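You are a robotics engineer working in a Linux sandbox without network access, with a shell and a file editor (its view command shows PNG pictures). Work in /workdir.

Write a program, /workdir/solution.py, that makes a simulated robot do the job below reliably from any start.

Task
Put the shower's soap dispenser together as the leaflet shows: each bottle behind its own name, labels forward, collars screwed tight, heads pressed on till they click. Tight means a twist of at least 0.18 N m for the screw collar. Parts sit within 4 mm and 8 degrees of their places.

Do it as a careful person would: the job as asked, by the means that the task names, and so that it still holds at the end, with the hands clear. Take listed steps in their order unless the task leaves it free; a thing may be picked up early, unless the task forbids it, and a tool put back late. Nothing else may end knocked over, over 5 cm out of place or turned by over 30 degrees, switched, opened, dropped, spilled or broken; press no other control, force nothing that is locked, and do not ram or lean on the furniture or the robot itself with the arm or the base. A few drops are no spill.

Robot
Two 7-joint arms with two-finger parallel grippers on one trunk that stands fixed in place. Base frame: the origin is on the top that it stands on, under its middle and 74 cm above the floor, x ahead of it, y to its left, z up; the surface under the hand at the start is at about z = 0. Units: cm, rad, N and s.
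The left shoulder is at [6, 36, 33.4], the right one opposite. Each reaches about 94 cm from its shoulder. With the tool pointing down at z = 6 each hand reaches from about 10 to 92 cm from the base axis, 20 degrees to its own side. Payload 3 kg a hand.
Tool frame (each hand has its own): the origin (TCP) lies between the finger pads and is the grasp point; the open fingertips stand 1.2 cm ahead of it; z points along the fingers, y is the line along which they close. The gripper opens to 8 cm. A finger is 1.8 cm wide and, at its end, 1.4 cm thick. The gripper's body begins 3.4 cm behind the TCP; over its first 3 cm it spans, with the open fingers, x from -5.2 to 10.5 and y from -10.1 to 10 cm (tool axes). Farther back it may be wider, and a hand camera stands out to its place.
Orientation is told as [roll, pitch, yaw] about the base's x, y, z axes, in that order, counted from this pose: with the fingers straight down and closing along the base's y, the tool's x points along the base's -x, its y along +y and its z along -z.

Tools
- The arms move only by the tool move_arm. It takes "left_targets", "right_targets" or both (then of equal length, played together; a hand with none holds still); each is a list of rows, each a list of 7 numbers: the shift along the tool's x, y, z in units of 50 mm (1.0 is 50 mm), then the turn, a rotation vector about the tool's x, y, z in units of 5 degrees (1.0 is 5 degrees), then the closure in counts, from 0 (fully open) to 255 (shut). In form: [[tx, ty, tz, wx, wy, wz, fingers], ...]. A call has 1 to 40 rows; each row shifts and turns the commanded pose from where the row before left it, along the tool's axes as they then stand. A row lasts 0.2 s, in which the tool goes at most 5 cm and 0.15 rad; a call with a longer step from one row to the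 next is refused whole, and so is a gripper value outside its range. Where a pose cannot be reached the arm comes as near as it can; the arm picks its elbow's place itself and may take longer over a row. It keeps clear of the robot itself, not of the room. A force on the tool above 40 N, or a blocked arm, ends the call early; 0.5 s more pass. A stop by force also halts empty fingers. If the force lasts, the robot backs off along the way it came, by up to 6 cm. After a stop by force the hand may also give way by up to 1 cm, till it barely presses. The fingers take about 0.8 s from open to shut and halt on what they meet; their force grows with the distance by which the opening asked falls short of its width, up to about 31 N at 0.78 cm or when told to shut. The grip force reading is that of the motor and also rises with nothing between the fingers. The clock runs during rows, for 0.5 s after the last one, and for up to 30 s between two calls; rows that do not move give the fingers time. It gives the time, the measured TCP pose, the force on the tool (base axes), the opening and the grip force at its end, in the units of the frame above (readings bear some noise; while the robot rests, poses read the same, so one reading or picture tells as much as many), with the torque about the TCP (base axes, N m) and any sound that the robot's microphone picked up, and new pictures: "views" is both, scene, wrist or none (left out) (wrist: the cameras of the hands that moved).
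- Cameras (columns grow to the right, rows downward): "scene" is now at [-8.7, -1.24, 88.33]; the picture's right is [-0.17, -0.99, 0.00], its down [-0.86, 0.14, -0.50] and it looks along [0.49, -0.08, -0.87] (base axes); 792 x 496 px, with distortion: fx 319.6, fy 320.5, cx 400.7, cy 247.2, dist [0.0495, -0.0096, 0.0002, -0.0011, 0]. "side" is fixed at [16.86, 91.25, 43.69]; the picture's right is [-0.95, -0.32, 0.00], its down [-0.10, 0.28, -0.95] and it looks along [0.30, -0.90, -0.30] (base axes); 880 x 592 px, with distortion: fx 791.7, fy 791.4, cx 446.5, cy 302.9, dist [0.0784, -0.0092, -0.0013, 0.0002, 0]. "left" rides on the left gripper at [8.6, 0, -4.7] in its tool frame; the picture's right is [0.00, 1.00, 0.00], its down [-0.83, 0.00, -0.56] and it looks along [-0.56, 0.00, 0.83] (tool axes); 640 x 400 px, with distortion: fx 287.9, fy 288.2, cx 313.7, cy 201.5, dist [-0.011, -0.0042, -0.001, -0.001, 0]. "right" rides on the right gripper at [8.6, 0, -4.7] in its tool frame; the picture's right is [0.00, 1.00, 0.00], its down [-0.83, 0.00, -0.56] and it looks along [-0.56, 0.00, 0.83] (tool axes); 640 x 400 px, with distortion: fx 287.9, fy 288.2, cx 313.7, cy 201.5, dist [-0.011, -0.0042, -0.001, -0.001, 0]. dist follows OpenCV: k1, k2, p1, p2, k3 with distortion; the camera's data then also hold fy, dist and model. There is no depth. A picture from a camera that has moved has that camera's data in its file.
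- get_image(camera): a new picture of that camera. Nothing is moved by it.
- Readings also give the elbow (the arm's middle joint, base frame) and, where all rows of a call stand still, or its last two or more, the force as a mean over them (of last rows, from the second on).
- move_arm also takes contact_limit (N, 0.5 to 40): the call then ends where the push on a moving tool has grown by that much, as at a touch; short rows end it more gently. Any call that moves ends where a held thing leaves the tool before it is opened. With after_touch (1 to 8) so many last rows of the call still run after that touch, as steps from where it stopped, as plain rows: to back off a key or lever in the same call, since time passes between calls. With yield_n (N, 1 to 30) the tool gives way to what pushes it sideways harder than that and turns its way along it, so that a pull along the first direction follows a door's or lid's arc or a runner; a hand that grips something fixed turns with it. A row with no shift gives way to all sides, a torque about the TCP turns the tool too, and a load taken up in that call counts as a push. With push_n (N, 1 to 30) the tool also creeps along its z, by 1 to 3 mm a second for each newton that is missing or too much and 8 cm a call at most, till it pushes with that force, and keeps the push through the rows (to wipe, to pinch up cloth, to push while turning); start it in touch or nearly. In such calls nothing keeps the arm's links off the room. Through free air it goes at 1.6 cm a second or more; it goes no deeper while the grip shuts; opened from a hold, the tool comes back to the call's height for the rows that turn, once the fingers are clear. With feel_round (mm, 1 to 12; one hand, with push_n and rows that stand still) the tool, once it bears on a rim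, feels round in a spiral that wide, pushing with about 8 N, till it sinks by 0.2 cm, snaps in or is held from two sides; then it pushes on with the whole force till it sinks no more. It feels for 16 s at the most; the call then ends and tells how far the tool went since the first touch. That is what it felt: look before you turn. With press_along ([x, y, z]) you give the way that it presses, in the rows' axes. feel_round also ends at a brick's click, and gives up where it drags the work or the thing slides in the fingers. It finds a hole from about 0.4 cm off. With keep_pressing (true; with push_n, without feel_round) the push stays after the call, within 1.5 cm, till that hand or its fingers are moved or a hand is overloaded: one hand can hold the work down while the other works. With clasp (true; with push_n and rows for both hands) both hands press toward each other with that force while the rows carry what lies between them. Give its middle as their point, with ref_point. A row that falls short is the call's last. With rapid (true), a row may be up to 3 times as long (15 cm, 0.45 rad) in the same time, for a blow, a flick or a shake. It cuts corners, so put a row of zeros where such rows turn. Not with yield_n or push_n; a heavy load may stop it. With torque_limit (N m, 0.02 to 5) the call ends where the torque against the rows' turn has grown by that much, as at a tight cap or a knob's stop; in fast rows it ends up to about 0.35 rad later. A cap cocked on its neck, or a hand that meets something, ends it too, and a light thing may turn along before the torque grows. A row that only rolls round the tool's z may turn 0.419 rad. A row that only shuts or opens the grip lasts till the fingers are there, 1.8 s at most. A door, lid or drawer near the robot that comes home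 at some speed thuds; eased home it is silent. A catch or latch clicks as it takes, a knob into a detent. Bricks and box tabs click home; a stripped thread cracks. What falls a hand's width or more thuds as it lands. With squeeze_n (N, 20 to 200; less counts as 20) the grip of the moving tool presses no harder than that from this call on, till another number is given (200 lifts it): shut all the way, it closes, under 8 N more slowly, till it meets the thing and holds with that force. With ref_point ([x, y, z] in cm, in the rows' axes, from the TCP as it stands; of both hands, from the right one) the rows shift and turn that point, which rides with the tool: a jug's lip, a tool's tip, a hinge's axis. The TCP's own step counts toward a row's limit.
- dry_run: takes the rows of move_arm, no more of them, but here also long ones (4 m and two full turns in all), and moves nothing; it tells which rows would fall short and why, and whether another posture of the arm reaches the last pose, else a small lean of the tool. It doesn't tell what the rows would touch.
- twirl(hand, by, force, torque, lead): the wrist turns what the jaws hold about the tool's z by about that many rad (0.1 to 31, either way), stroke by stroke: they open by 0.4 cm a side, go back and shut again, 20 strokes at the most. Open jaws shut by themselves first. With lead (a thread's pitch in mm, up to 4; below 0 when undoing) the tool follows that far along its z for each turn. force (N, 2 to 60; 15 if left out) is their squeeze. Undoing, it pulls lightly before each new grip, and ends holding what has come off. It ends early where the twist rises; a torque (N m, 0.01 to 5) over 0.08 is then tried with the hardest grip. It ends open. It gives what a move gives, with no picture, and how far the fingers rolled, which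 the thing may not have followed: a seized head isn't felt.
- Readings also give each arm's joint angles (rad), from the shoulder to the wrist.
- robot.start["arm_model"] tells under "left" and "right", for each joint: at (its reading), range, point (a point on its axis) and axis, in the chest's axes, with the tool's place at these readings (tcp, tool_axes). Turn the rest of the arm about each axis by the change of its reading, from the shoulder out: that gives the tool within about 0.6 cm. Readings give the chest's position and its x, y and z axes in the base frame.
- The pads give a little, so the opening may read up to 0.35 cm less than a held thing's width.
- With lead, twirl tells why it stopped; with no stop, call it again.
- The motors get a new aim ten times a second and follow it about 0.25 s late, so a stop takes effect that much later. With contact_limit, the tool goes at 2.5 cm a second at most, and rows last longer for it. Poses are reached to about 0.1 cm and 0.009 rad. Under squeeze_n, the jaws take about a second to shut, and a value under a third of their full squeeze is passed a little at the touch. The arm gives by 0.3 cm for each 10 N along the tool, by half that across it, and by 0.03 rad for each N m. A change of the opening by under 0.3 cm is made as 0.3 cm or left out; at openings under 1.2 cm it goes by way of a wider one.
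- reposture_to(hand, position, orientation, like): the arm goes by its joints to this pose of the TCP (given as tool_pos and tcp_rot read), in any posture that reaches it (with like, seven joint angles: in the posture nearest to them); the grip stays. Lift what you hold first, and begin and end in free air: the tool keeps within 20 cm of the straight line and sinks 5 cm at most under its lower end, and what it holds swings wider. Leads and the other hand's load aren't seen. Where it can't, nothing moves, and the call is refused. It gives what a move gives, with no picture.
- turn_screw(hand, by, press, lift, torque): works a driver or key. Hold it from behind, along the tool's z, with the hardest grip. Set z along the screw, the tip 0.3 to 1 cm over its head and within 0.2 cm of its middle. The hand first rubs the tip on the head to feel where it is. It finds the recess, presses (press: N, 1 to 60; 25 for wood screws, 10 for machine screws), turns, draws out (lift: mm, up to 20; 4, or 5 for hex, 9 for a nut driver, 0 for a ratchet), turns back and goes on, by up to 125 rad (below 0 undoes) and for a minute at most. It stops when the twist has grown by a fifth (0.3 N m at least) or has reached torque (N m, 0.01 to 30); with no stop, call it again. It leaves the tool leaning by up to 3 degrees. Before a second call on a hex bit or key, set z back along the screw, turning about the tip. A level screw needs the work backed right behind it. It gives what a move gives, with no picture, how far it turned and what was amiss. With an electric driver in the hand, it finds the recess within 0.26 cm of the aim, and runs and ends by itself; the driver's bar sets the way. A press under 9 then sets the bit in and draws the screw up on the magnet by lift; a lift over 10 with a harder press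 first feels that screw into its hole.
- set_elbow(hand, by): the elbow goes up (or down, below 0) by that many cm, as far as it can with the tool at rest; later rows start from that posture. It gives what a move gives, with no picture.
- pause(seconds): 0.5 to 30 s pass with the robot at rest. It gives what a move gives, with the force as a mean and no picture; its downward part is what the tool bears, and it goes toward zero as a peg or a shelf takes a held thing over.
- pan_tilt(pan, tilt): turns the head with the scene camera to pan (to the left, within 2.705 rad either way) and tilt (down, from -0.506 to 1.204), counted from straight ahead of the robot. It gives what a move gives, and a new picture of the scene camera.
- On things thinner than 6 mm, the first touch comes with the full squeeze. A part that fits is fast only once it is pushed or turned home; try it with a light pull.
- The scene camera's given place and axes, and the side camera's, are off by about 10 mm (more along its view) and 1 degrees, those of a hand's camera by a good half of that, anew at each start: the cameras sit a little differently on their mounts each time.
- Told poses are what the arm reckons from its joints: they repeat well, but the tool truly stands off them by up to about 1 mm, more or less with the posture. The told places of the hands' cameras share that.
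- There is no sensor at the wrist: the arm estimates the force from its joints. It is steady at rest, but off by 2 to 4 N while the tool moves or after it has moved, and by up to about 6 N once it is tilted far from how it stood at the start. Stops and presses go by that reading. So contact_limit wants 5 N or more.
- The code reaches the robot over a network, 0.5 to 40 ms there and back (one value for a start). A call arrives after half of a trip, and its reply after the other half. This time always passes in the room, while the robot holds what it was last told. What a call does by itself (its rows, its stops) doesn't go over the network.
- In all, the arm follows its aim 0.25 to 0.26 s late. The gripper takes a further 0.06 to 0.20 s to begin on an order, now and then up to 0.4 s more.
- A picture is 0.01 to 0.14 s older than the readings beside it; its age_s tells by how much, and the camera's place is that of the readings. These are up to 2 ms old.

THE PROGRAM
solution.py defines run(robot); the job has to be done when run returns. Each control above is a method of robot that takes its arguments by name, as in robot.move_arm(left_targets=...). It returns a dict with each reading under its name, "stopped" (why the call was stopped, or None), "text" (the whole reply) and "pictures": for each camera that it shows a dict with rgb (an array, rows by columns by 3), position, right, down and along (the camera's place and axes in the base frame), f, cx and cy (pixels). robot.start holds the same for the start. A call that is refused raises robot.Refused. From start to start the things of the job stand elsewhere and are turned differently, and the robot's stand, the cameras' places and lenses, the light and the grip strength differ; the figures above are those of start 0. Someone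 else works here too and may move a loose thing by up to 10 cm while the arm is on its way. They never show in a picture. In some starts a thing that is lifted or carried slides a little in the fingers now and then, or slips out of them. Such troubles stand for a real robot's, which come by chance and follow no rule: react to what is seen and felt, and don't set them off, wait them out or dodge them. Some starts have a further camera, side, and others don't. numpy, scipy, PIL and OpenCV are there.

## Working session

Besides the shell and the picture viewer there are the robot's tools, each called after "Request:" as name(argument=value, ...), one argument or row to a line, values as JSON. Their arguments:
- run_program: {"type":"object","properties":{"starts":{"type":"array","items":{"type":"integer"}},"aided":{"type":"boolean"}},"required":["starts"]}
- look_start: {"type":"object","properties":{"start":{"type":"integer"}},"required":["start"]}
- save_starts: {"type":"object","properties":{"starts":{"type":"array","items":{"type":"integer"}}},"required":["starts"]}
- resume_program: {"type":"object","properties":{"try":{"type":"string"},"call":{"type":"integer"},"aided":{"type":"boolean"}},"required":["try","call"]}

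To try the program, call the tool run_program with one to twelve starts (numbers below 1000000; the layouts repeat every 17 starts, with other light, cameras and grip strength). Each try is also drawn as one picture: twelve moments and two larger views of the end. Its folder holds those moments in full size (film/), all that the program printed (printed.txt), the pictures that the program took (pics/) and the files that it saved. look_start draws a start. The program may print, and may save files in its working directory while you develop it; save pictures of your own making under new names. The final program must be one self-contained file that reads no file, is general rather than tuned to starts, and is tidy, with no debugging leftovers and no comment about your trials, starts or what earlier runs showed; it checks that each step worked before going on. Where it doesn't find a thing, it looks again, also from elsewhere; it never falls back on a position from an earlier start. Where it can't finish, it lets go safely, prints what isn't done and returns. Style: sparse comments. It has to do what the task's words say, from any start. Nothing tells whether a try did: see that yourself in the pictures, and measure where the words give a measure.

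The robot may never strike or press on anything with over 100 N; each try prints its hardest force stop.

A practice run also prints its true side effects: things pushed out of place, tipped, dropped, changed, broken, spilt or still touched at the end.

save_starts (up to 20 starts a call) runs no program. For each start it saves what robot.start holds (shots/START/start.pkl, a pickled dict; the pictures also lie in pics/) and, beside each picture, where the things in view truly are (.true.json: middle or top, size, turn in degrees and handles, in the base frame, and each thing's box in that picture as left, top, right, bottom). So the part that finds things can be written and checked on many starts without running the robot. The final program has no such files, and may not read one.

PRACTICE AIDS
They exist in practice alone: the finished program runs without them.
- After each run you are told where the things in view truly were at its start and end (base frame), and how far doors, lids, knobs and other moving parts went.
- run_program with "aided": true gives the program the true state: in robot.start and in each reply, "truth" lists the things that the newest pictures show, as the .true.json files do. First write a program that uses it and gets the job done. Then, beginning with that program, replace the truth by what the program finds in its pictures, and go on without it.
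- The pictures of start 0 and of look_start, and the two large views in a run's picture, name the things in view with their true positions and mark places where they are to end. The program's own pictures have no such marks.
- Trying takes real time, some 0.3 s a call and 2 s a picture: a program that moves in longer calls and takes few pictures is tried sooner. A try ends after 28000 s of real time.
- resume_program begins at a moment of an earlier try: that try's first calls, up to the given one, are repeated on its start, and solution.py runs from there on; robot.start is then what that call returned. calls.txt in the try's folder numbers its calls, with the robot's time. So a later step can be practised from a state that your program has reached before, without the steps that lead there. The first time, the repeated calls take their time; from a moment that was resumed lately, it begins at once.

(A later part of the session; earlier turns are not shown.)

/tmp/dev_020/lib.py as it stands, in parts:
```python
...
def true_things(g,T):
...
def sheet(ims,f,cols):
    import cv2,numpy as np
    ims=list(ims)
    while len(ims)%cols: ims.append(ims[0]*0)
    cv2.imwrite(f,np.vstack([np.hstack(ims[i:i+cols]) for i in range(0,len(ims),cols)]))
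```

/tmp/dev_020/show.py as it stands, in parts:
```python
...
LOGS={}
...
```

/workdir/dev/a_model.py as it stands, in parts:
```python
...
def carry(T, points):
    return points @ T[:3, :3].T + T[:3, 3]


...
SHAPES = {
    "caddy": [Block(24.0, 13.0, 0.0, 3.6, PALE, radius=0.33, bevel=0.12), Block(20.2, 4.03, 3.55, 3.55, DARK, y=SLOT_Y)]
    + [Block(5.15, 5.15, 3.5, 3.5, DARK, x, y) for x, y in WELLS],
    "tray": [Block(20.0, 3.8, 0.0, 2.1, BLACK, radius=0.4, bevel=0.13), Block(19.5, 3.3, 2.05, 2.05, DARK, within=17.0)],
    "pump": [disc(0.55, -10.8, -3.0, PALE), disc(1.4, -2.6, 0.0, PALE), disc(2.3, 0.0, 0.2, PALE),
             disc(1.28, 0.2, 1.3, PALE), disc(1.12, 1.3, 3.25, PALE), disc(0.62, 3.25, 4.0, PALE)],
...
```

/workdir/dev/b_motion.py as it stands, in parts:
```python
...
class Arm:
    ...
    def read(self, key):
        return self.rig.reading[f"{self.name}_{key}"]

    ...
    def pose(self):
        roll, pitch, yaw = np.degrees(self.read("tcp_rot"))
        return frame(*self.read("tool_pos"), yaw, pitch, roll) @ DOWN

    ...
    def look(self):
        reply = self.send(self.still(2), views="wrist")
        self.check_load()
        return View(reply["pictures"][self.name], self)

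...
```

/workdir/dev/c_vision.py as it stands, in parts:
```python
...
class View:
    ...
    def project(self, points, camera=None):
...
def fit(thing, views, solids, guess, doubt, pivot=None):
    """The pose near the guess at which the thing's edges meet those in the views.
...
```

```bash
cd /workdir && cat dev/t63.py; cat dev/rep.py; cat dev/dbg.py
```

```text
from rep import *
import lib
def world(layout, done):
    start=pickle.load(open(f'/workdir/shots/{layout}/start.pkl','rb'));job=Job(Fake(start));rig=job.rig;sc=job.scene
    T=lib.true_things(globals(),lib.layout(layout));used=[]
    for t in rig.things:
        c=[u for u in T if u.name==t.name and u not in used]
        if c: used.append(c[0]);t.set(c[0].pose)
    sc.tray.set(sc.caddy.pose@frame(0,SLOT_Y,TRAY_Z),sc.caddy)
    for k,w in enumerate(WELLS):
        list(sc.bottles.values())[k].set(sc.caddy.pose@frame(*w,BOTTLE_Z),sc.caddy);sc.pumps[k].set(sc.caddy.pose@frame(*w,PUMP_Z),sc.caddy);sc.collars[k].set(sc.caddy.pose@frame(*w,COLLAR_END),sc.caddy)
    return job,rig,sc
def put(rig,arm,q,width=8.0):
    T=arm.chain.forward(q[None])[2][0];r=dict(rig.reading)
    r[arm.name+'_joint angles']=q.tolist();r[arm.name+'_tool_pos']=T[:3,3].tolist();r[arm.name+'_tcp_rot']=Rotation.from_matrix((T@DOWN)[:3,:3]).as_euler('xyz').tolist();r[arm.name+'_width']=width;rig.reading=r
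if __name__=='__main__':
    job,rig,sc=world(13,0)
    h=min(sc.heads,key=lambda t:t.pose[0,3]);k=0
    for t in sc.heads:
        if t is not h: t.set(sc.caddy.pose@frame(*WELLS[k],HEAD_END),sc.caddy);k+=1
    goal=sc.caddy.pose@frame(*WELLS[2],HEAD_END)
    th,plan=job.planner.plan([h],goal);print(plan.cost,plan.arm.name,plan.direct,plan.posture,h.pose[:3,3])
    takes=job.planner.options(h,h.pose,True);puts=job.planner.options(h,goal,False)
    print([ (c.min(),p.min()) for (c,_),(p,_) in zip(takes,puts)], job.planner.detour(h,takes,puts).cost)
    L,R=rig.arms;put(rig,R,R.home_posture)
    tool=raised(h.pose@plan.grasp,3.5);q,s=L.chain.solve(tool[None],plan.posture);put(rig,L,q[0],2.1);print(q,s)
    solids=rig.solids(h)
    for sl in (.5,1.5):
      for z in CRUISES:
        e=L.aloft(tool,z,sl);q2,s=L.chain.solve(e[None],q[0]);print(sl,z,e[:3,3],s,L.hand_gaps(e[None],2.1,solids),L.arm_gaps(q2,solids,R.joints),clearance(*L.chain.balls(q2),solids))
"""rebuild a Job at a logged look"""
from show import *
np.set_printoptions(precision=2,suppress=True,linewidth=170)
def state(run,n):
    v,T,e=look(run,n);s=int(run.split('start')[1])
    start=pickle.load(open(f'/workdir/shots/{s%17}/start.pkl','rb'));job=Job(Fake(start));rig=job.rig;rig.reading=e['reply']
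    for t,(k,c,p,b) in zip(rig.things,e['things']): t.set(p)
    for t,(k,c,p,b) in zip(rig.things,e['things']):
        if b=='Thing': t.set(p,job.scene.stand if k=='pump' and p[2,3]<12.6 else job.caddy)
    return job,rig,e
def topmap(rig,th,box=(20,65,-25,20),S=10,extra=()):
    im=np.full(((box[1]-box[0])*S,(box[3]-box[2])*S,3),255,np.uint8)
    for t,sol in [(t,t.solids()) for t in rig.things]+[(None,extra)]:
        for b,T in sol:
            p=carry(T,b.corners);h=cv2.convexHull(np.c_[(box[3]-p[:,1])*S,(box[1]-p[:,0])*S].astype(np.int32))
            cv2.polylines(im,[h],True,(0,0,255) if t is th else (0,160,0) if t is None else (255-int(p[:,2].max()*13).__and__(255),80,0),1)
    return im
"""Development wrapper: logs steps, views and (in aided runs) errors against the truth to log.txt / log.pkl."""
import pickle,time,traceback,numpy as np,lib,builtins,copy
def wrap(g,drops=(),column=False,seed=0,resume=None):
    inner=g['run'];out=[];looks=[];S={}
    def log(*a):
        rig=S.get('rig');S['f'].write(f"[{rig.reading['time_s'] if rig else 0:6.1f} c{S['n']}] "+' '.join(str(x) for x in a)+'\n');S['f'].flush()
    def truth_err(thing,pose):
        T=S['rig'].reading.get('truth') or S.get('truth')
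        if not T or pose is None: return ''
        c=[t for t in lib.true_things(g,T) if t.name==thing.name]
        if not c: return ''
        t=min(c,key=lambda t:np.linalg.norm((t.pose-pose)[:3,3]));tn=g['TURNS'].get(t.kind,360)
        if t.kind=='bottle' and thing in S['scene'].faced: tn=360
        d=(pose-t.pose)[:3,3];y=(g['yaw_of'](pose)-g['yaw_of'](t.pose)+tn/2)%tn-tn/2
        return f"err {d[0]:.2f} {d[1]:.2f} {d[2]:.2f} yaw {y:.1f} tilt {t.tilt}/{np.degrees(np.arccos(np.clip(pose[2,2],-1,1))):.1f}"
    def patch(cls,name,show=None):
        f=getattr(cls,name)
        def w(self,*a,**k):
            if show: log('>',name,show(self,*a,**k))
            return f(self,*a,**k)
        setattr(cls,name,w)
    Rig,Arm,Scene,Job=g['Rig'],g['Arm'],g['Scene'],g['Job']
    call=Rig.call
    def call2(self,control,**a):
        S['rig']=self;S['n']+=1
        try: r=call(self,control,**a)
        except Exception as e: log('REFUSED',control,str(e)[:200],{k:np.round(x,2).tolist() for k,x in a.items() if k in('position','orientation','like')},'from',self.reading.get(a.get('hand','')+'_joint angles'));raise
        if r.get('truth'): S['truth']=r['truth']
        if control=='twirl' or 'feel_round' in a or 'short' in r['text']:
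            log('  TEXT',control,' / '.join(l for l in r['text'].split('\n') if not l.startswith(('left_','right_','chest','head pan','time_s','truth')))[:520],[r.get(h+'_joint angles') for h in('left','right') if a.get('hand')==h or h+'_targets' in a])
        if r.get('stopped') or r.get('heard') or control=='twirl' or 'feel_round' in a:
            h=a.get('hand') or ('left' if 'left_targets' in a else 'right')
            log('  ',control,h,'stopped:',str(r.get('stopped')).replace('stopped in','').replace('the force on the tool changed by as much as was asked','TOUCH').split(';')[0][:90],'heard:',r.get('heard'),r.get(h+'_tool_pos'),r.get(h+'_contact_force'),r.get(h+'_width'))
        return r
    Rig.call=call2
    look=Arm.look
    def look2(self):
        v=look(self);v.n=len(looks);r=self.rig.reading
        looks.append(dict(hand=self.name,pic=v.lens,reply={k:x for k,x in r.items() if k not in('pictures','text')},fix=self.fix,call=S['n'],fits=[],
            things=[(t.kind,t.colour,t.pose,type(t.base).__name__) for t in self.rig.things]))
        return v
    Arm.look=look2
    fit=g['fit']
    def fit2(thing,views,solids,guess,doubt,pivot=None):
        r=fit(thing,views,solids,guess,doubt,pivot)
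        who=traceback.extract_stack(limit=5);who=[w.name for w in who]
        if thing.kind!='label' and len(views)==1 and 'candidates' not in who and 'calibrate' not in who:
            looks[views[0].n]['fits'].append((thing.kind,thing.colour,guess,doubt,pivot,r.pose,r.score))
            d=g['apart'](guess,r.pose)
            if thing.kind=='label': return r
            if 'turned' in who and doubt[4]==6 and r.score<.6: return r
            if 'review' not in who or r.score<.6: log(f"    v{views[0].n} {[w for w in who[:-1] if w not in('place','<listcomp>')][-1]} {thing.name} s{r.score:.2f} n{r.seen} moved {d[0]:.2f}/{d[1]:.1f}",truth_err(thing,r.pose))
        return r
    g['fit']=fit2
    init=Scene.__init__
    def init2(self,rig): init(self,rig);S['scene']=self;S['rig']=rig;log('WALL',rig.wall)
    Scene.__init__=init2
    patch(Job,'take',lambda s,t,p:f"{t.name} {p.arm.name} cost {p.cost:.1f} at {t.pose[:3,3].round(1)} lean {np.degrees(np.arccos(min(1,-(t.pose@p.grasp)[2,2]))):.0f} tilt {g['tilt_of'](t.pose):.0f} rel {np.degrees(np.arctan2(p.grasp[2,0],-p.grasp[2,2])):.0f} w {p.width} direct {p.direct}")
    arrive=Arm.arrive
    def arrive2(self,goal,reply):
        ok=arrive(self,goal,reply)
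        if not ok and not reply['stopped']: log('  OFF',self.name,np.round(g['apart'](goal,self.pose),2),goal[:3,3].round(1),self.joints)
        return ok
    Arm.arrive=arrive2
    patch(Job,'put',lambda s,a,seats,*b:len(seats));patch(Scene,'examine',lambda s,t,p:f"{t.name} {p[:3,3].round(1)} tilt {g['tilt_of'](p):.0f}");patch(Job,'screw',lambda s,*a:'')
    patch(Job,'release',lambda s,a,goal,*b:f"tcp z {a.pose[2,3]:.2f} over seat {a.load.pose[2,3]-goal[2,3]:.2f} tilt {g['tilt_of'](goal):.0f} floor {a.load.floor(goal):.1f}")
    patch(Scene,'search',lambda s,v,t,*a,**k:f"{len(v)} views {[x.name for x in t]}"+(str([(u['name'],u['centre'],u['yaw'],u['tilt']) for u in S.get('truth',[]) if any(x.kind in u['name'] and (x.colour or '') in u['name'] for x in t)]) if len(t)<3 else ''))
    patch(Job,'shove',lambda s,t:f"{t.name} {t.pose[:3,3].round(1)}")
    patch(Arm,'sidestep',lambda s,n:f"{s.name} {s.pose[:3,3].round(1)} {n}")
    patch(Rig,'lose',lambda s,t:f"{t.name} {t.pose[:3,3].round(1)}")
    lower=Arm.lower
    def lower2(self,depth,step=.5):
        z=self.pose[2,3];ok=lower(self,depth,step)
        if self.load and step<.3: log(f"  lowered {self.load.name} z {self.load.pose[2,3]:.2f} short {self.pose[2,3]-z+depth:.2f} F {self.read('contact_force')}")
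        return ok
    Arm.lower=lower2
    push=Arm.push
    def push2(self,d):
        r=push(self,d);log(f"  push z {self.load.pose[2,3]:.2f} F {self.read('contact_force')}");return r
    Arm.push=push2
    search=Scene.search
    def search2(self,v,t,*a,**k):
        if not t: return
        search(self,v,t,*a,**k)
        for x in t:
            if k.get('fallen') and x.pose is not None: log('  FOUND',x.name,'centre',x.pivot(x.pose)[:3,3].round(1),'tilt',round(g['tilt_of'](x.pose)))
    Scene.search=search2
    face=Scene.face
    def face2(self,b,*a):
        was=b in self.faced;n=len(looks);r=face(self,b,*a)
        if not was: log('  FACE',b.name,r,'looks',len(looks)-n,truth_err(b,b.pose))
        return r
    Scene.face=face2
    if drops:
        put=Job.put;done=set()
        def put2(self,arm,seats,base=None,under=None):
            t=arm.load
            if base is self.caddy and t.kind in drops and t.kind not in done:
                done.add(t.kind);rng=np.random.default_rng(int(1000*abs(self.rig.robot.start['left_tool_pos'][0]))+len(done)+seed);goal=base.pose@seats[0][0]
                f=rng.choice([0,0,0,0,rng.uniform(0,.5)]);T=arm.pose;h=max(0,(rng.uniform(4,15) if f==0 else 15 if t.kind in('bottle','tray') else 20)-t.floor(t.pose))
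                if t.kind=='pump' and f==0: f=rng.uniform(.05,.35)
                arm.line(arm.aloft(T,T[2,3]+h));arm.line(g['shifted'](arm.pose,f*(goal-t.pose)[:3,3]*[1,1,0])@g['frame'](pitch=rng.uniform(-1,1)*(12 if t.kind in('bottle','pump','tray') else 35)))
                log('DROP',t.name,t.pose[:3,3].round(1),'f',round(f,2))
                arm.send([[0]*6+[int(255*(1-(arm.load_width+.6)/8))]]);arm.send([[0]*6+[255]]);arm.check_load()
            return put(self,arm,seats,base,under)
        Job.put=put2
    if column:
        def one(self):
            sc=self.scene;views=sc.survey();k=int(abs(self.rig.robot.start['left_tool_pos'][1])*100+seed)%3;W=g['WELLS']
            self.persist(lambda:[sc.face(b,views) for b in sc.bottles.values()]);under=None
            self.fit_on([sc.tray],0.0,g['SLOT_Y'],g['TRAY_Z'])
            for kind,z in (('bottle','BOTTLE_Z'),('pump','PUMP_Z'),('collar','COLLAR_START'),('head','HEAD_END')):
                for j in range(3):
                    if kind=='bottle': k=(k+1)%3;t=sc.bottles[sc.order[k]]
                    else: t=getattr(sc,kind+'s')[(j+k)%3]
                    try:
                        t=self.fit_on([t],*W[k],g[z],pump if kind=='head' else under);log('STAGE DONE',kind,j);break
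                    except g['Stuck'] as e:
                        log('PRINT STAGE FAILED',kind,e)
                        if any(a.load for a in self.rig.arms): raise
                        for x in sc.lost(): self.rig.things.remove(x)
                if kind=='bottle': under=t
                if kind=='pump': pump=t
            log('COLUMN DONE')
        Job.run=one
    if resume:
        rn,n,code=resume;RL=pickle.load(open(f'/workdir/runs/{rn}/log.pkl','rb'));st=pickle.load(open(f'/workdir/shots/{int(rn.split("start")[1])%17}/start.pkl','rb'))
        def again(self):
            sc=self.scene;e=RL[n];rig=self.rig
            for a in rig.arms: a.fix=[x for x in RL[:n+1] if x['hand']==a.name][-1]['fix'];a.closure=int(255*(1-min(a.width,8)/8))
            if len(e['things'])<len(rig.things): rig.things.remove(sc.leaflet)
            for t,(k,c,p,b) in zip(rig.things,e['things']): t.set(p)
            for t,(k,c,p,b) in zip(rig.things,e['things']):
                if b=='Thing': t.set(p,sc.stand if k=='pump' and p[2,3]<12.6 else sc.caddy)
            sc.order=list(g['COLOURS']);sc.faced=set(b for b in sc.bottles.values() if b.pose is not None and not b.fallen)
            exec(code,dict(g,self=self,sc=sc,rig=rig,log=log));log('RESUME DONE')
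        Job.run=again
    def run(robot):
        if resume:
            for k in st: robot.start.setdefault(k,st[k])
            robot.start['pictures']=st['pictures']
        S['f']=open('log.txt','w');S['n']=0;t0=time.process_time()
        def pr(*a):
            log('PRINT',*a)
            if 'ot done' in str(a[0]): builtins.print(*a)
        g['print']=pr
        try: inner(robot)
        except Exception: log(traceback.format_exc());builtins.print(traceback.format_exc()[-900:])
        finally:
            log('cpu',round(time.process_time()-t0));pickle.dump(looks,open('log.pkl','wb'))
    return run
```

```bash
cd /workdir && cat dev/lib.py; cat dev/show.py; cat dev/t67.py; cat dev/t64.py; cat sum.sh ev.sh; ls runs | tail -40
```

```text
import pickle,json,time,sys,glob,os
def load_parts(g,*names):
    for n in names: exec(compile(open(f'/workdir/dev/{n}.py').read(),n,'exec'),g)
class Fake:
    class Refused(Exception): pass
    def __init__(s,start): s.start=start
def true_things(g,T):
    import numpy as np
    frame=g['frame'];out=[]
    def Thing(k,P,c=None):
        t=g['Thing'](k,c);t.set(P);return t
    for t in T:
        n=t['name'];c=t['centre'];z=t['foot_top_z'][0];P=frame(c[0],c[1],z,t['yaw'])
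        if 'caddy' in n: th=Thing('caddy',P)
        elif 'tray' in n: th=Thing('tray',P)
        elif 'bottle' in n: th=Thing('bottle',P,n.split()[0])
        elif 'dip pump' in n: th=Thing('pump',P@frame(z=10.8))
        elif 'collar' in n: th=Thing('collar',P)
        elif 'head' in n: th=Thing('head',P@frame(y=1.5))
        elif 'stand' in n: th=Thing('stand',P)
        elif 'leaflet' in n: th=Thing('leaflet',P)
        else: continue
        th.tilt=t['tilt'];out.append(th)
    return out
def layout(s):
    seen=[]
    for f in sorted(glob.glob(f'/workdir/shots/{s%17}/pics/*.true.json')):
        for t in json.load(open(f))['things']:
            if not any(u['name']==t['name'] and u['centre']==t['centre'] for u in seen): seen.append(t)
    return seen
class FakeArm:
    def __init__(s,name):
        import numpy as np
        s.name=name;s.fix=np.eye(4);s.width=8.0
def dataset(g,path):
    L=pickle.load(open(path,'rb'));arms={h:FakeArm(h) for h in ('left','right')};views=[];seen=[]
    for tag,h,pic,r in L:
        arms[h].width=r[h+'_width'];v=g['View'](pic,arms[h]);v.tag=tag;v.reply=r;views.append(v)
        for t in r.get('truth',[]):
            if not any(u['name']==t['name'] and u['centre']==t['centre'] for u in seen): seen.append(t)
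    return views,true_things(g,seen),arms
def draw(g,view,items,scale=1):
    import cv2,numpy as np
    im=cv2.resize(view.lens['rgb'][...,::-1].copy(),None,fx=scale,fy=scale,interpolation=cv2.INTER_CUBIC)
    for thing,pose,solids in items:
        e=g['edges_in'](view,thing,pose,solids)
        if not len(e.points): continue
        px=view.project(g['carry'](pose,e.points));o,c=g['measure'](view,e,px)
        for p,oo,cc in zip(px,o,c):
            q=((p+.5)*scale-.5).round().astype(int);im[max(q[1]-scale//2,0):q[1]+1,max(q[0]-scale//2,0):q[0]+1]=(0,255,0) if cc>.5 and abs(oo)<1.3 else (0,0,255)
    return im
def sheet(ims,f,cols):
    import cv2,numpy as np
    ims=list(ims)
    while len(ims)%cols: ims.append(ims[0]*0)
    cv2.imwrite(f,np.vstack([np.hstack(ims[i:i+cols]) for i in range(0,len(ims),cols)]))
"""show.py run:view[:x,y,w,h] ... -> v/a.png with the fits of that look"""
from lib import *
load_parts(globals(),'a_model','b_motion','c_vision','d_scene','e_job')
LOGS={}
def look(run,n):
    if run not in LOGS: LOGS[run]=pickle.load(open(glob.glob(f'/workdir/runs/{run}/log.pkl')[0],'rb'))
    e=LOGS[run][n];a=FakeArm(e['hand']);a.fix=e['fix'];a.width=e['reply'][e['hand']+'_width'];v=View(e['pic'],a);T=[]
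    for k,c,p,b in e['things']:
        t=Thing(k,c);t.set(p);t.b=b;T.append(t)
    return v,T,e
def mine(T,kind,colour,pose):
    return min((t for t in T if t.kind==kind and t.colour==colour and t.pose is not None),key=lambda t:np.linalg.norm((t.pose-pose)[:3,3]))
if __name__=='__main__':
    ims=[]
    for a in sys.argv[1:]:
        run,n,*box=a.split(':');v,T,e=look(run,int(n));items=[]
        for k,c,guess,doubt,pivot,pose,score in e['fits']:
            t=mine(T,k,c,guess);items.append((t,pose,[s for u in T if u is not t for s in u.solids()]))
        x,y,w=map(int,box[0].split(',')) if box else (0,0,640);sc=max(1,round(640/w))
        im=draw(globals(),v,items,sc)[y*sc:(y+w*5//8)*sc,x*sc:(x+w)*sc];ims.append(cv2.resize(im,(640,400)))
    sheet(ims,'/workdir/v/a.png',2 if len(ims)<5 else 3)
import re,glob,sys,numpy as np
for d in sorted(sum((glob.glob(f'/workdir/runs/{p}_*/log.txt') for p in sys.argv[1:]),[])):
    L=open(d).read().split('\n');hd=pu=None;tk='';rows=[]
    for l in L:
        if '> take head' in l: tk=re.sub(r'.*take head (\w)\w+ .*lean (\d+).* w ([\d.]+).*',r'\1\2w\3',l);zs=[];first=True
        m=re.search(r'turned head s([\d.]+) n(\d+).* err (\S+) (\S+) (\S+)',l)
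        if m: hd=np.array([float(x) for x in m.groups()])
        m=re.search(r'see_part pump s([\d.]+) n(\d+).* err (\S+) (\S+)',l)
        if m: pu=np.array([float(x) for x in m.groups()])
        m=re.search(r'lowered head z (1[67][\d.]+)',l)
        if m:
            if first: rows.append([tk,f'n{pu[1]:.0f} s{pu[0]:.2f}',f'net {np.linalg.norm(pu[2:4]-hd[2:4]):.2f}',f'pu {pu[2:4]} he {hd[2:5]}']);first=False
            rows[-1].append(m.group(1))
    for r in rows: print(d.split('/')[-2],*r)
import pickle,glob,re,sys,numpy as np,os
for pat in sys.argv[1:]:
 for d in sorted(glob.glob(f'/workdir/runs/{pat}_*')):
  if not os.path.exists(d+'/log.pkl'): continue
  try: L=pickle.load(open(d+'/log.pkl','rb'))
  except Exception: continue
  tr={}
  for i,e in enumerate(L):
    T=e['reply'].get('truth') or []
    for t in T:
      if 'collar' in t['name'] and 12.4<t['centre'][2]<13.2:
        k=next((k for k in tr if np.hypot(k[0]-t['centre'][0],k[1]-t['centre'][1])<1.5),tuple(t['centre'][:2]))
        b=[u for u in T if 'bottle' in u['name'] and np.hypot(k[0]-u['centre'][0],k[1]-u['centre'][1])<1.5]
        if b: tr.setdefault(k,[]).append((e['call'],(t['yaw']-b[0]['yaw'])%360,t['centre'][2]))
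  out=[]
  for k,v in tr.items():
    s=[v[0]]
    for x in v[1:]:
      if abs((x[1]-s[-1][1]+180)%360-180)>2: s.append(x)
    out.append(' '.join(f'c{c}:{y:.0f}/{z}' for c,y,z in s))
  print(os.path.basename(d),' | '.join(out));del L
#!/bin/bash
# sum.sh NNN : unusual lines of each log
for d in /workdir/runs/$1_*; do echo "== $(basename $d) $(tail -1 $d/log.txt) feel:$(grep -c 'first touch' $d/log.txt) released:$(grep -c '> release' $d/log.txt)"; grep -E "PRINT|REFUSED|OFF|> lose|Error|force on the tool (was|rose|exce)" $d/log.txt | cut -c1-${2:-150} | head -${3:-8}; done
#!/bin/bash
# ev.sh run [width] [lines]: events
grep -E "PRINT|FOUND|DROP|> take|> (drag|shove)|> release|OFF|REFUSED|passed its limit|DONE|Error" /workdir/runs/$1/log.txt | grep -v "put down, to be" | cut -c1-${2:-130} | head -${3:-60}
027_start35
027_start36
027_start37
027_start38
027_start43
027_start45
027_start49
028_start36
028_start37
028_start39
028_start40
028_start41
028_start42
028_start44
028_start46
028_start47
028_start48
028_start50
029_start41
030_start41
031_start52
031_start54
031_start55
031_start58
031_start60
031_start64
031_start66
032_start66
033_start66
034_start66
035_start66
036_start42
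037_start38
038_start38
039_start38
040_start38
041_start38
042_start38
043_start38
044_start38
```

```bash
cd /workdir/dev && time python t63.py; grep -n "PRINT\|sidestep\|> take head" ../runs/031_start64/printed.txt | head; cat ../runs/031_start64/printed.txt | head -20; tail -30 ../runs/031_start64/calls.txt | cut -c1-200
```

```text
10.224912203290648 left True [0.99 0.78 0.23 1.44 0.44 1.46 0.75] [ 22.   -29.73   0.  ]
[(np.float64(2.1626550944643155), np.float64(1.4133299885740591)), (np.float64(1.119082427230091), np.float64(1.3748131760123101))] 12.095160086620167
[[1.03 1.15 0.24 1.04 0.37 1.49 0.78]] [0.1]
0.5 0 [ 22.   -29.73   5.26] [0.1] [5.86] [2.99] [5.72]
0.5 14 [ 20.54 -25.61  14.  ] [0.12] [5.94] [0.36] [8.93]
0.5 18 [ 19.92 -23.86  18.  ] [0.13] [5.53] [-0.2] [10.59]
0.5 22 [ 19.92 -23.86  22.  ] [0.14] [5.53] [-1.53] [8.26]
0.5 26 [ 19.92 -23.86  26.  ] [0.14] [5.53] [-3.13] [8.33]
0.5 30 [ 19.92 -23.86  30.  ] [0.14] [5.53] [-3.3] [8.47]
0.5 35 [ 19.92 -23.86  35.  ] [0.15] [5.55] [-1.49] [8.64]
0.5 40 [ 19.92 -23.86  40.  ] [0.16] [7.77] [1.82] [8.74]
0.5 46 [ 19.92 -23.86  46.  ] [0.17] [11.42] [2.26] [8.68]
0.5 52 [ 19.92 -23.86  52.  ] [1.8] [15.25] [1.96] [8.19]
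1.5 0 [ 22.   -29.73   5.26] [0.1] [5.86] [2.99] [5.72]
1.5 14 [ 19.92 -23.86  14.  ] [0.13] [5.53] [1.08] [8.11]
1.5 18 [ 19.92 -23.86  18.  ] [0.13] [5.53] [-0.2] [10.59]
1.5 22 [ 19.92 -23.86  22.  ] [0.14] [5.53] [-1.53] [8.26]
1.5 26 [ 19.92 -23.86  26.  ] [0.14] [5.53] [-3.13] [8.33]
1.5 30 [ 19.92 -23.86  30.  ] [0.14] [5.53] [-3.3] [8.47]
1.5 35 [ 19.92 -23.86  35.  ] [0.15] [5.55] [-1.49] [8.64]
1.5 40 [ 19.92 -23.86  40.  ] [0.16] [7.77] [1.82] [8.74]
1.5 46 [ 19.92 -23.86  46.  ] [0.17] [11.42] [2.26] [8.68]
1.5 52 [ 19.92 -23.86  52.  ] [1.8] [15.25] [1.96] [8.19]
no clear way for the left arm
no clear way for the left arm
no clear way for the left arm
no clear way for the left arm
no clear way for the left arm
Not done: putting the head in its place, and what comes after it; the head cannot be put down
no clear way for the left arm
no clear way for the left arm
no clear way for the left arm
no clear way for the left arm
the head cannot be put down
no clear way for the left arm
444 959.9 s move_arm
445 960.8 s move_arm
446 961.7 s move_arm
447 972.9 s reposture_to
448 976.0 s reposture_to
449 979.9 s reposture_to
450 983.2 s reposture_to
451 983.2 s dry_run
452 984.9 s move_arm
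453 985.9 s move_arm
454 987.4 s move_arm
455 988.1 s move_arm
456 989.0 s move_arm
457 989.8 s move_arm
458 991.5 s move_arm
459 993.1 s move_arm
460 994.2 s move_arm
461 996.1 s move_arm
462 999.9 s move_arm
463 1003.7 s move_arm
464 1007.5 s move_arm
465 1011.2 s move_arm
466 1015.0 s move_arm
467 1018.7 s move_arm
468 1022.6 s move_arm
469 1026.3 s move_arm
470 1028.8 s move_arm
471 1029.7 s move_arm
472 1030.6 s move_arm
473 1031.5 s move_arm
real	0m19.392s
user	0m19.131s
sys	0m0.139s
```

```bash
cd /workdir/dev && python t67.py 028 027 | cut -c1-150; cat x2.py; cat x4.py
```

```text
027_start34 l0w2.15 n35 s0.69 net 0.10 pu [0.05 0.05] he [0.15 0.08 0.01] 17.07
027_start34 r15w2.15 n0 s0.00 net 0.10 pu [ 0.05 -0.08] he [-0.    0.01  0.1 ] 17.10
027_start34 r30w2.15 n0 s0.00 net 0.30 pu [-0.14  0.24] he [0.11 0.08 0.01] 17.18 17.20 17.09
027_start35 l0w2.15 n42 s0.81 net 0.09 pu [-0.02 -0.  ] he [-0.04 -0.09 -0.01] 17.13
027_start35 l0w2.15 n24 s0.62 net 0.10 pu [0.   0.08] he [ 0.02 -0.02  0.01] 17.09
027_start35 l0w2.15 n24 s0.54 net 0.15 pu [-0.01  0.04] he [-0.05 -0.1  -0.01] 17.07
027_start36 r15w2.15 n59 s0.81 net 0.22 pu [0.02 0.02] he [ 0.09 -0.19 -0.02] 17.15 17.18
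027_start37 r15w2.15 n8 s1.00 net 0.03 pu [-0.03  0.02] he [-0.06  0.03  0.04] 17.05
027_start37 l0w2.15 n43 s0.81 net 0.19 pu [0.02 0.16] he [ 0.1  -0.01  0.05] 17.14 17.17 17.11
027_start38 r30w2.15 n0 s0.00 net 0.23 pu [-0.23 -0.01] he [-0.   -0.05  0.02] 17.09
027_start38 r30w2.15 n0 s0.00 net 0.07 pu [ 0.02 -0.05] he [-0.03 -0.    0.05] 17.09
027_start38 r45w2.15 n0 s0.00 net 0.15 pu [ 0.13 -0.04] he [ 0.01  0.05 -0.07] 17.07
027_start43 l0w2.15 n36 s0.60 net 0.04 pu [0.06 0.03] he [ 0.04 -0.01  0.03] 17.12
027_start43 r15w2.15 n0 s0.00 net 0.06 pu [0.09 0.  ] he [ 0.03 -0.02  0.09] 17.13 17.13
027_start43 r15w2.15 n6 s0.96 net 0.07 pu [0.   0.05] he [-0.   -0.02  0.09] 17.12
027_start45 r45w2.15 n0 s0.00 net 0.18 pu [-0.11  0.09] he [-0.06 -0.08  0.02] 17.09
027_start45 r45w2.15 n0 s0.00 net 0.20 pu [-0.21 -0.16] he [-0.03 -0.08 -0.03] 17.07
027_start45 r0w2.15 n38 s0.80 net 0.04 pu [-0.03  0.06] he [-0.03  0.02  0.07] 17.08
027_start49 l0w2.15 n33 s0.96 net 0.13 pu [-0.09 -0.07] he [-0.03  0.05  0.07] 17.08
027_start49 r45w2.15 n0 s0.00 net 0.09 pu [-0.1  -0.01] he [-0.08 -0.1  -0.05] 17.10
027_start49 r15w2.15 n14 s0.65 net 0.06 pu [-0.05 -0.08] he [-0.04 -0.02  0.06] 17.08
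028_start37 r15w2.15 n9 s1.00 net 0.01 pu [-0.06  0.06] he [-0.05  0.06  0.09] 17.09
028_start37 l0w2.15 n44 s0.85 net 0.18 pu [-0.04  0.14] he [ 0.1   0.02 -0.03] 17.05
028_start37 l30w2.15 n0 s0.00 net 0.05 pu [-0.03  0.08] he [-0.03  0.03  0.12] 17.10
028_start39 r30w2.15 n0 s0.00 net 0.04 pu [-0.06 -0.04] he [-0.02 -0.06  0.02] 17.06
028_start39 l15w2.15 n61 s0.66 net 0.13 pu [ 0.06 -0.07] he [-0.03  0.03  0.03] 17.06
028_start39 l15w2.15 n15 s0.99 net 0.02 pu [0.06 0.01] he [ 0.06 -0.01  0.02] 17.09
028_start40 l30w2.15 n0 s0.00 net 0.07 pu [-0.07  0.  ] he [0.   0.   0.15] 17.13 17.14 17.12
028_start40 l15w2.15 n56 s0.82 net 0.05 pu [ 0.01 -0.  ] he [-0.04 -0.02  0.02] 17.10
028_start40 r30w2.15 n0 s0.00 net 0.05 pu [-0.    0.07] he [-0.01  0.02  0.07] 17.09
028_start41 l0w2.15 n22 s0.45 net 0.08 pu [-0.01 -0.1 ] he [-0.02 -0.02  0.07] 17.06
028_start41 r15w2.15 n10 s1.00 net 0.08 pu [-0.04 -0.03] he [-0.03 -0.11  0.04] 17.08
028_start42 l0w2.15 n39 s0.74 net 0.08 pu [ 0.07 -0.06] he [-0.01 -0.04  0.06] 17.02
028_start42 l0w2.15 n29 s0.92 net 0.08 pu [ 0.03 -0.01] he [-0.05 -0.01  0.04] 17.08
028_start42 l30w2.15 n0 s0.00 net 0.20 pu [0.06 0.13] he [ 0.05 -0.07 -0.01] 17.07
028_start44 l30w2.15 n0 s0.00 net 0.09 pu [-0.02 -0.13] he [ 0.02 -0.05  0.02] 17.09
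028_start44 r30w2.15 n0 s0.00 net 0.10 pu [-0.08  0.01] he [-0.02 -0.07 -0.01] 17.08
028_start44 r45w2.15 n0 s0.00 net 0.27 pu [-0.2   0.08] he [ 0.01 -0.09  0.01] 17.04
028_start46 l0w2.15 n33 s0.88 net 0.01 pu [0.1  0.01] he [0.09 0.01 0.08] 17.06
028_start46 l0w2.15 n33 s0.59 net 0.09 pu [0.08 0.04] he [ 0.05 -0.05  0.04] 17.06 17.04
028_start46 l15w2.15 n7 s0.39 net 0.10 pu [ 0.05 -0.1 ] he [ 0.11 -0.02 -0.03] 17.04
028_start48 l15w2.15 n8 s1.00 net 0.07 pu [0.05 0.05] he [-0.02  0.03 -0.02] 17.11
028_start48 l15w2.15 n7 s0.94 net 0.05 pu [ 0.08 -0.06] he [ 0.06 -0.01 -0.02] 17.07
028_start48 l0w2.15 n38 s0.93 net 0.09 pu [-0.02 -0.05] he [0.01 0.03 0.11] 17.10
028_start50 l0w2.15 n27 s0.55 net 0.07 pu [ 0.04 -0.06] he [ 0.01 -0.12  0.09] 17.06
028_start50 l0w2.15 n26 s0.56 net 0.11 pu [ 0.04 -0.03] he [-0.03 -0.12  0.05] 17.09
028_start50 r0w2.15 n31 s0.69 net 0.11 pu [-0.04 -0.05] he [0.04 0.02 0.08] 17.06
self.leave=lambda:None
rng=np.random.default_rng(int(open('/workdir/dev/count').read()))
arm=rig.arms[1];arm.closure=255;T0=arm.pose;p=T0[:2,3]
th=[h for h in sc.heads if h.pose[2,3]>10][0];th.set(th.pose,arm);arm.load=th;arm.load_width=arm.width
th.set(shifted(th.pose,(raised(sc.caddy.pose@frame(*WELLS[0],HEAD_END),1.8)-th.pose)[:3,3]*0),arm);self.taken_as=th.place
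pump=min(sc.pumps,key=lambda q:abs(q.place[0,3]-WELLS[0][0]));goal=sc.caddy.pose@frame(*WELLS[0],HEAD_END)
def tru():
    return {t['name'].split()[-1]:t for t in rig.reading.get('truth',[]) if np.hypot(t['centre'][0]-p[0],t['centre'][1]-p[1])<4.5 and 'caddy' not in t['name']}
left=rig.arms[0];b=sc.bottles['green']
tools=np.array([pointing(42.4,-6.2,z,yaw,lean) for z in (6.5,8) for yaw in (90,270) for lean in (65,75,85,-65,-75)])
tools=tools[tools[:,1,2]<0];back=np.array([t@frame(z=-8) for t in tools])
costs,post=left.rate(back,8.0,rig.solids(),0,HOVER);c2=left.rate(tools,8.0,rig.solids())[0];i=(costs+c2).argmin()
left.cross(back[i],post[i]);left.grip(8.0);left.line(tools[i],1.0,contact_limit=8)
for n in range(70):
    r=(0,.14)[n%2];off=r*frame(yaw=rng.uniform(0,360))[:3,0]
    tool=raised(goal,1.8)@inv(th.place);pk=self.peek(arm,tool,pump);arm.line(pk,2.5)
    v=arm.look();self.see_hold(arm,v);self.see_part(pump,v);goal=shifted(goal,(pump.pose-goal)[:3,3]*[1,1,0]);T=tru();tp=T['pump']['centre']
    arm.line(shifted(raised(goal,1.8),off)@inv(th.place),2.5);e=(th.pose-goal)[:2,3]
    arm.lower(th.pose[2,3]-HEAD_START+.065,0.2);z=th.pose[2,3];F=arm.read('contact_force');arm.look();T=tru()
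    log(f"PRINT r {r} peek {(pk-tool)[:2,3].round(1)} puerr {(goal[:2,3]-tp[:2]).round(2)} e {e.round(2)} |{np.linalg.norm(e):.2f}| z {z:.2f} Fz {F[2]} rel {(T['collar']['yaw']-T['bottle']['yaw'])%360} bo {T['bottle']['centre'][2]}/{T['bottle']['tilt']} he {T['head']['centre'][2]-arm.pose[2,3]:.2f}")
    if z<17.14:
        arm.line(shifted(arm.pose,(np.array([42.35,-7.15,0])-th.pose[:3,3])*[1,1,0]),.3);left.grip(0.0);arm.rise(1.5,.5);left.grip(8.0)
    else: arm.rise(1.3,.5)
    if abs(T['head']['centre'][2]-arm.pose[2,3]+.75+1.4)>.5: break
import time
self.leave=lambda:None
seed=int(open('/workdir/dev/count').read());open('/workdir/dev/count','w').write(str(seed+1));rng=np.random.default_rng(seed)
arm=rig.arms[1];arm.closure=255;T0=arm.pose;p=T0[:2,3];t0=time.time()
def tru():
    return {t['name'].split()[-1]:t for t in rig.reading.get('truth',[]) if np.hypot(t['centre'][0]-p[0],t['centre'][1]-p[1])<4.5 and 'caddy' not in t['name']}
left=rig.arms[0]
tools=np.array([pointing(42.4,-6.2,z,yaw,lean) for z in (6.5,8) for yaw in (90,270) for lean in (65,75,85,-65,-75)])
tools=tools[tools[:,1,2]<0];back=np.array([t@frame(z=-8) for t in tools])
costs,post=left.rate(back,8.0,rig.solids(),0,HOVER);c2=left.rate(tools,8.0,rig.solids())[0];i=(costs+c2).argmin()
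left.cross(back[i],post[i]);left.grip(8.0);left.line(tools[i],1.0,contact_limit=8);left.grip(0.0);arm.look();T=tru()
def at(dx,dy,z): return shifted(T0,np.array([c[0]+.02+dx,c[1]-.03+dy,z+1.81])-T0[:3,3])
def off(r=.1): return r*np.sqrt(rng.uniform())*frame(yaw=rng.uniform(0,360))[:2,0]
last=None
for n in range(120):
    mode='ABCD'[n%4];c=T['pump']['centre'];P=[]
    if mode in 'AB':
        arm.line(at(0,0,17.5),.5);P=[at(0,0,17.5)]
        for k in range(6):
            o=off();lo=17.12 if mode=='A' else 16.9
            P+=[at(*o,17.45),at(*o,17.3),at(*o,lo),at(*o,lo),at(*o,17.3),at(*o,17.5)]
    elif mode=='C':
        arm.line(at(0,0,17.5),.5);arm.line(at(0,0,16.9),.3);P=[at(0,0,16.9)]+[at(*off(),z) for z in (16.95,16.9,16.8,16.9)*9]
    else:
        arm.line(at(0,0,17.5),.5);arm.line(at(0,0,17.12),.3);P=[at(0,0,17.12)]+[at(*(.13*frame(yaw=40*k)[:2,0]),17.13) for k in range(36)]
    r=arm.send(arm.rows(np.array(P)));F=arm.read('contact_force');arm.look();T=tru()
    if len(T)<4: log('PRINT lost',T);break
    now=((T['collar']['yaw']-T['bottle']['yaw'])%360,round(T['head']['centre'][2]-arm.pose[2,3],2),T['head']['tilt'])
    log('PRINT',n,mode,now,arm.pose[:3,3].round(2),F,T['pump']['centre'],T['pump']['yaw'],r['stopped'],round(time.time()-t0))
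    if abs(now[1]+.78)>.25 or now[2]>5 or time.time()-t0>1500: break
```

```bash
cd /workdir/dev && cat > t70.py <<'EOF'
from rep import *
run='043_start38';ims=[]
for n in (0,2,4,6):
    v,T,e=look(run,n);tr=true_things(globals(),e['reply']['truth'])
    pu=min([t for t in tr if t.kind=='pump'],key=lambda t:np.linalg.norm((t.pose-v.tool)[:2,3]))
    px=v.project(carry(pu.pose,np.array([[0,0,4.0]])))[0].astype(int)
    im=v.lens['rgb'][...,::-1]
    if n==0: ims.append(cv2.resize(im,(640,400)))
    else: ims.append(cv2.resize(im[max(px[1]-50,0):px[1]+50,px[0]-80:px[0]+80],(640,400),interpolation=cv2.INTER_CUBIC))
sheet(ims,'/workdir/v/a.png',2)
EOF
python t70.py; grep PRINT ../runs/043_start38/log.txt | head -8 | cut -c1-200
```

```text
[ 917.7 c9] PRINT r 0 peek [ 2.6 -1.5] puerr [-0.23 -0.03] e [0.   0.06] |0.06| z 17.02 Fz 1.4 rel 96.0 bo 7.1/0 he -0.79
[ 928.3 c18] PRINT r 0.14 peek [ 2.6 -1.5] puerr [-0.23 -0.03] e [0.13 0.01] |0.13| z 17.06 Fz 2.0 rel 96.0 bo 7.1/0 he -0.82
[ 938.8 c27] PRINT r 0 peek [ 2.6 -1.5] puerr [-0.13 -0.03] e [-0.03 -0.02] |0.04| z 17.07 Fz 1.8 rel 96.0 bo 7.1/0 he -0.83
[ 949.2 c36] PRINT r 0.14 peek [ 2.6 -1.5] puerr [-0.13 -0.03] e [ 0.08 -0.02] |0.08| z 17.03 Fz 3.1 rel 96.0 bo 7.1/0 he -0.79
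[ 960.0 c45] PRINT r 0 peek [ 2.6 -1.5] puerr [-0.23 -0.03] e [0.04 0.  ] |0.04| z 17.12 Fz 0.5 rel 96.0 bo 7.1/0 he -0.79
[ 970.4 c54] PRINT r 0.14 peek [ 2.6 -1.5] puerr [-0.23 -0.13] e [-0.18  0.08] |0.20| z 17.12 Fz 3.5 rel 121.0 bo 7.1/0 he -0.78
[ 980.9 c63] PRINT r 0 peek [ 2.6 -1.5] puerr [-0.13 -0.03] e [0.06 0.01] |0.06| z 17.05 Fz 2.5 rel 121.0 bo 7.1/0 he -0.81
[ 991.4 c72] PRINT r 0.14 peek [ 2.6 -1.5] puerr [-0.13 -0.13] e [-0.14  0.13] |0.20| z 17.15 Fz 3.5 rel 121.0 bo 7.1/0 he -0.81
```

View /workdir/v/a.png

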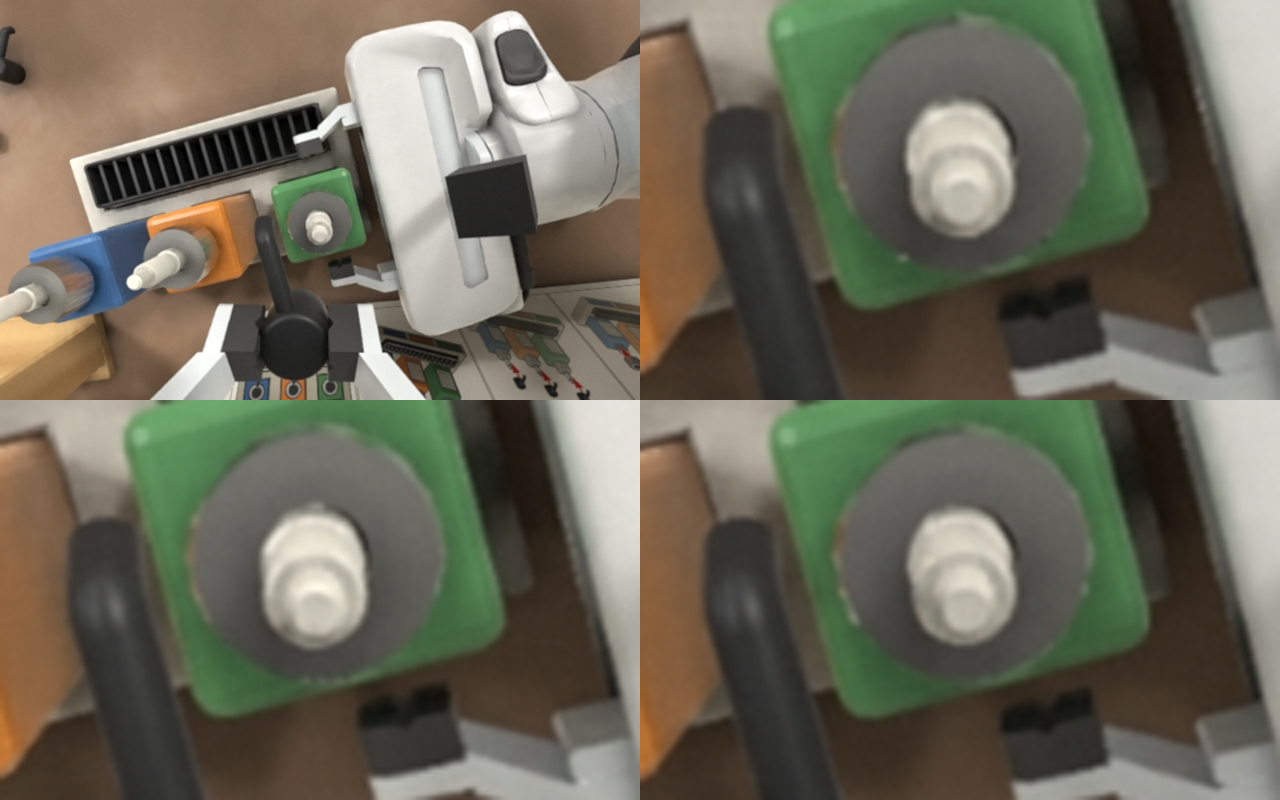

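```bash
cd /workdir/dev && cat > t71.py <<'EOF'
from rep import *
import re
def test(run,n):
    v,T,e=look(run,n)
    if not e['reply'].get('truth'): return
    tr=true_things(globals(),e['reply']['truth'])
    P=[t for t in T if t.kind=='pump' and t.pose is not None and t.pose[2,3]>12.8]
    me=min(P,key=lambda t:np.linalg.norm((t.pose-v.tool)[:2,3]))
    c=[t for t in tr if t.kind=='pump' and np.linalg.norm((t.pose-me.pose)[:2,3])<1]
    if not c: return
    pu=c[0];out=[]
    solids=[s for u in T if u is not me for s in u.solids()]
    for k in (0,3):
        me.shape=SHAPES['pump'][k:]
        f=fit(me,[v],solids,me.pose,(0.25,0.25,0,0,0,0));out.append((f.score,f.seen,(f.pose-pu.pose)[:2,3]))
    return (me.pose-pu.pose)[:2,3],out
if __name__=='__main__':
  E=[]
  for n in range(0,60,2):
    r=test('043_start38',n)
    if r: E.append(r[1][1][2]);print(n,r[0],*[f'| s{s:.2f} n{k} {d}' for s,k,d in r[1]]) if n<20 else 0
  print(np.mean(E,0),np.std(E,0))
  for d in sorted(glob.glob('/workdir/runs/028_*'))[:5]:
    run=os.path.basename(d)
    for m in re.findall(r'v(\d+) see_part pump',open(d+'/log.txt').read())[2::3]:
        r=test(run,int(m))
        if r: print(run,m,r[0],*[f'| s{s:.2f} n{k} {d}' for s,k,d in r[1]])
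    LOGS.clear()
EOF
python t71.py
```

```text
0 [-0.23 -0.03] | s0.93 n6 [-0.18  0.08] | s0.98 n21 [-0.08 -0.01]
2 [-0.23 -0.03] | s1.00 n7 [-0.06 -0.02] | s0.99 n21 [-0.07 -0.02]
4 [-0.13 -0.03] | s0.96 n7 [ 0.02 -0.08] | s0.98 n21 [ 0.01 -0.08]
6 [-0.13 -0.03] | s0.00 n0 [-0.13 -0.03] | s0.99 n21 [ 0. -0.]
8 [-0.23 -0.03] | s0.00 n0 [-0.23 -0.03] | s0.98 n23 [-0.06 -0.05]
10 [-0.23 -0.13] | s0.00 n0 [-0.23 -0.13] | s0.99 n21 [-0.08 -0.04]
12 [-0.13 -0.03] | s1.00 n7 [ 0.02 -0.02] | s0.99 n21 [ 0.01 -0.  ]
14 [-0.13 -0.13] | s1.00 n7 [ 0.   -0.07] | s1.00 n22 [-0.   -0.07]
16 [-0.13 -0.13] | s0.96 n6 [ 0.   -0.08] | s0.99 n21 [ 0.   -0.07]
18 [-0.13 -0.13] | s1.00 n7 [-0.04 -0.09] | s0.99 n22 [-0.04 -0.08]
[-0.03 -0.05] [0.03 0.03]
028_start37 112 [-0.06  0.05] | s1.00 n9 [-0.06  0.06] | s0.95 n19 [-0.06  0.06]
028_start37 119 [-0.04  0.15] | s0.85 n44 [-0.04  0.15] | s0.83 n51 [-0.05  0.15]
028_start37 126 [-0.01  0.11] | s0.00 n0 [-0.01  0.11] | s0.76 n13 [-0.01  0.08]
028_start39 105 [-0.07 -0.02] | s0.00 n0 [-0.07 -0.02] | s0.00 n0 [-0.07 -0.02]
028_start39 112 [ 0.06 -0.05] | s0.66 n61 [ 0.07 -0.07] | s0.62 n68 [ 0.06 -0.07]
028_start39 124 [ 0.08 -0.03] | s0.99 n14 [ 0.05 -0.02] | s0.95 n26 [ 0.05 -0.02]
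028_start40 143 [-0.13  0.  ] | s0.00 n0 [-0.13  0.  ] | s0.90 n6 [-0.1   0.05]
028_start40 152 [-0.01 -0.  ] | s0.82 n56 [0. 0.] | s0.76 n63 [0. 0.]
028_start40 159 [0.03 0.08] | s0.00 n0 [0.03 0.08] | s0.00 n0 [0.03 0.08]
028_start41 105 [-0.04 -0.08] | s0.45 n26 [ 0.   -0.09] | s0.40 n32 [-0.   -0.09]
028_start41 112 [-0.1  -0.04] | s1.00 n11 [-0.06 -0.05] | s0.97 n23 [-0.05 -0.05]
```

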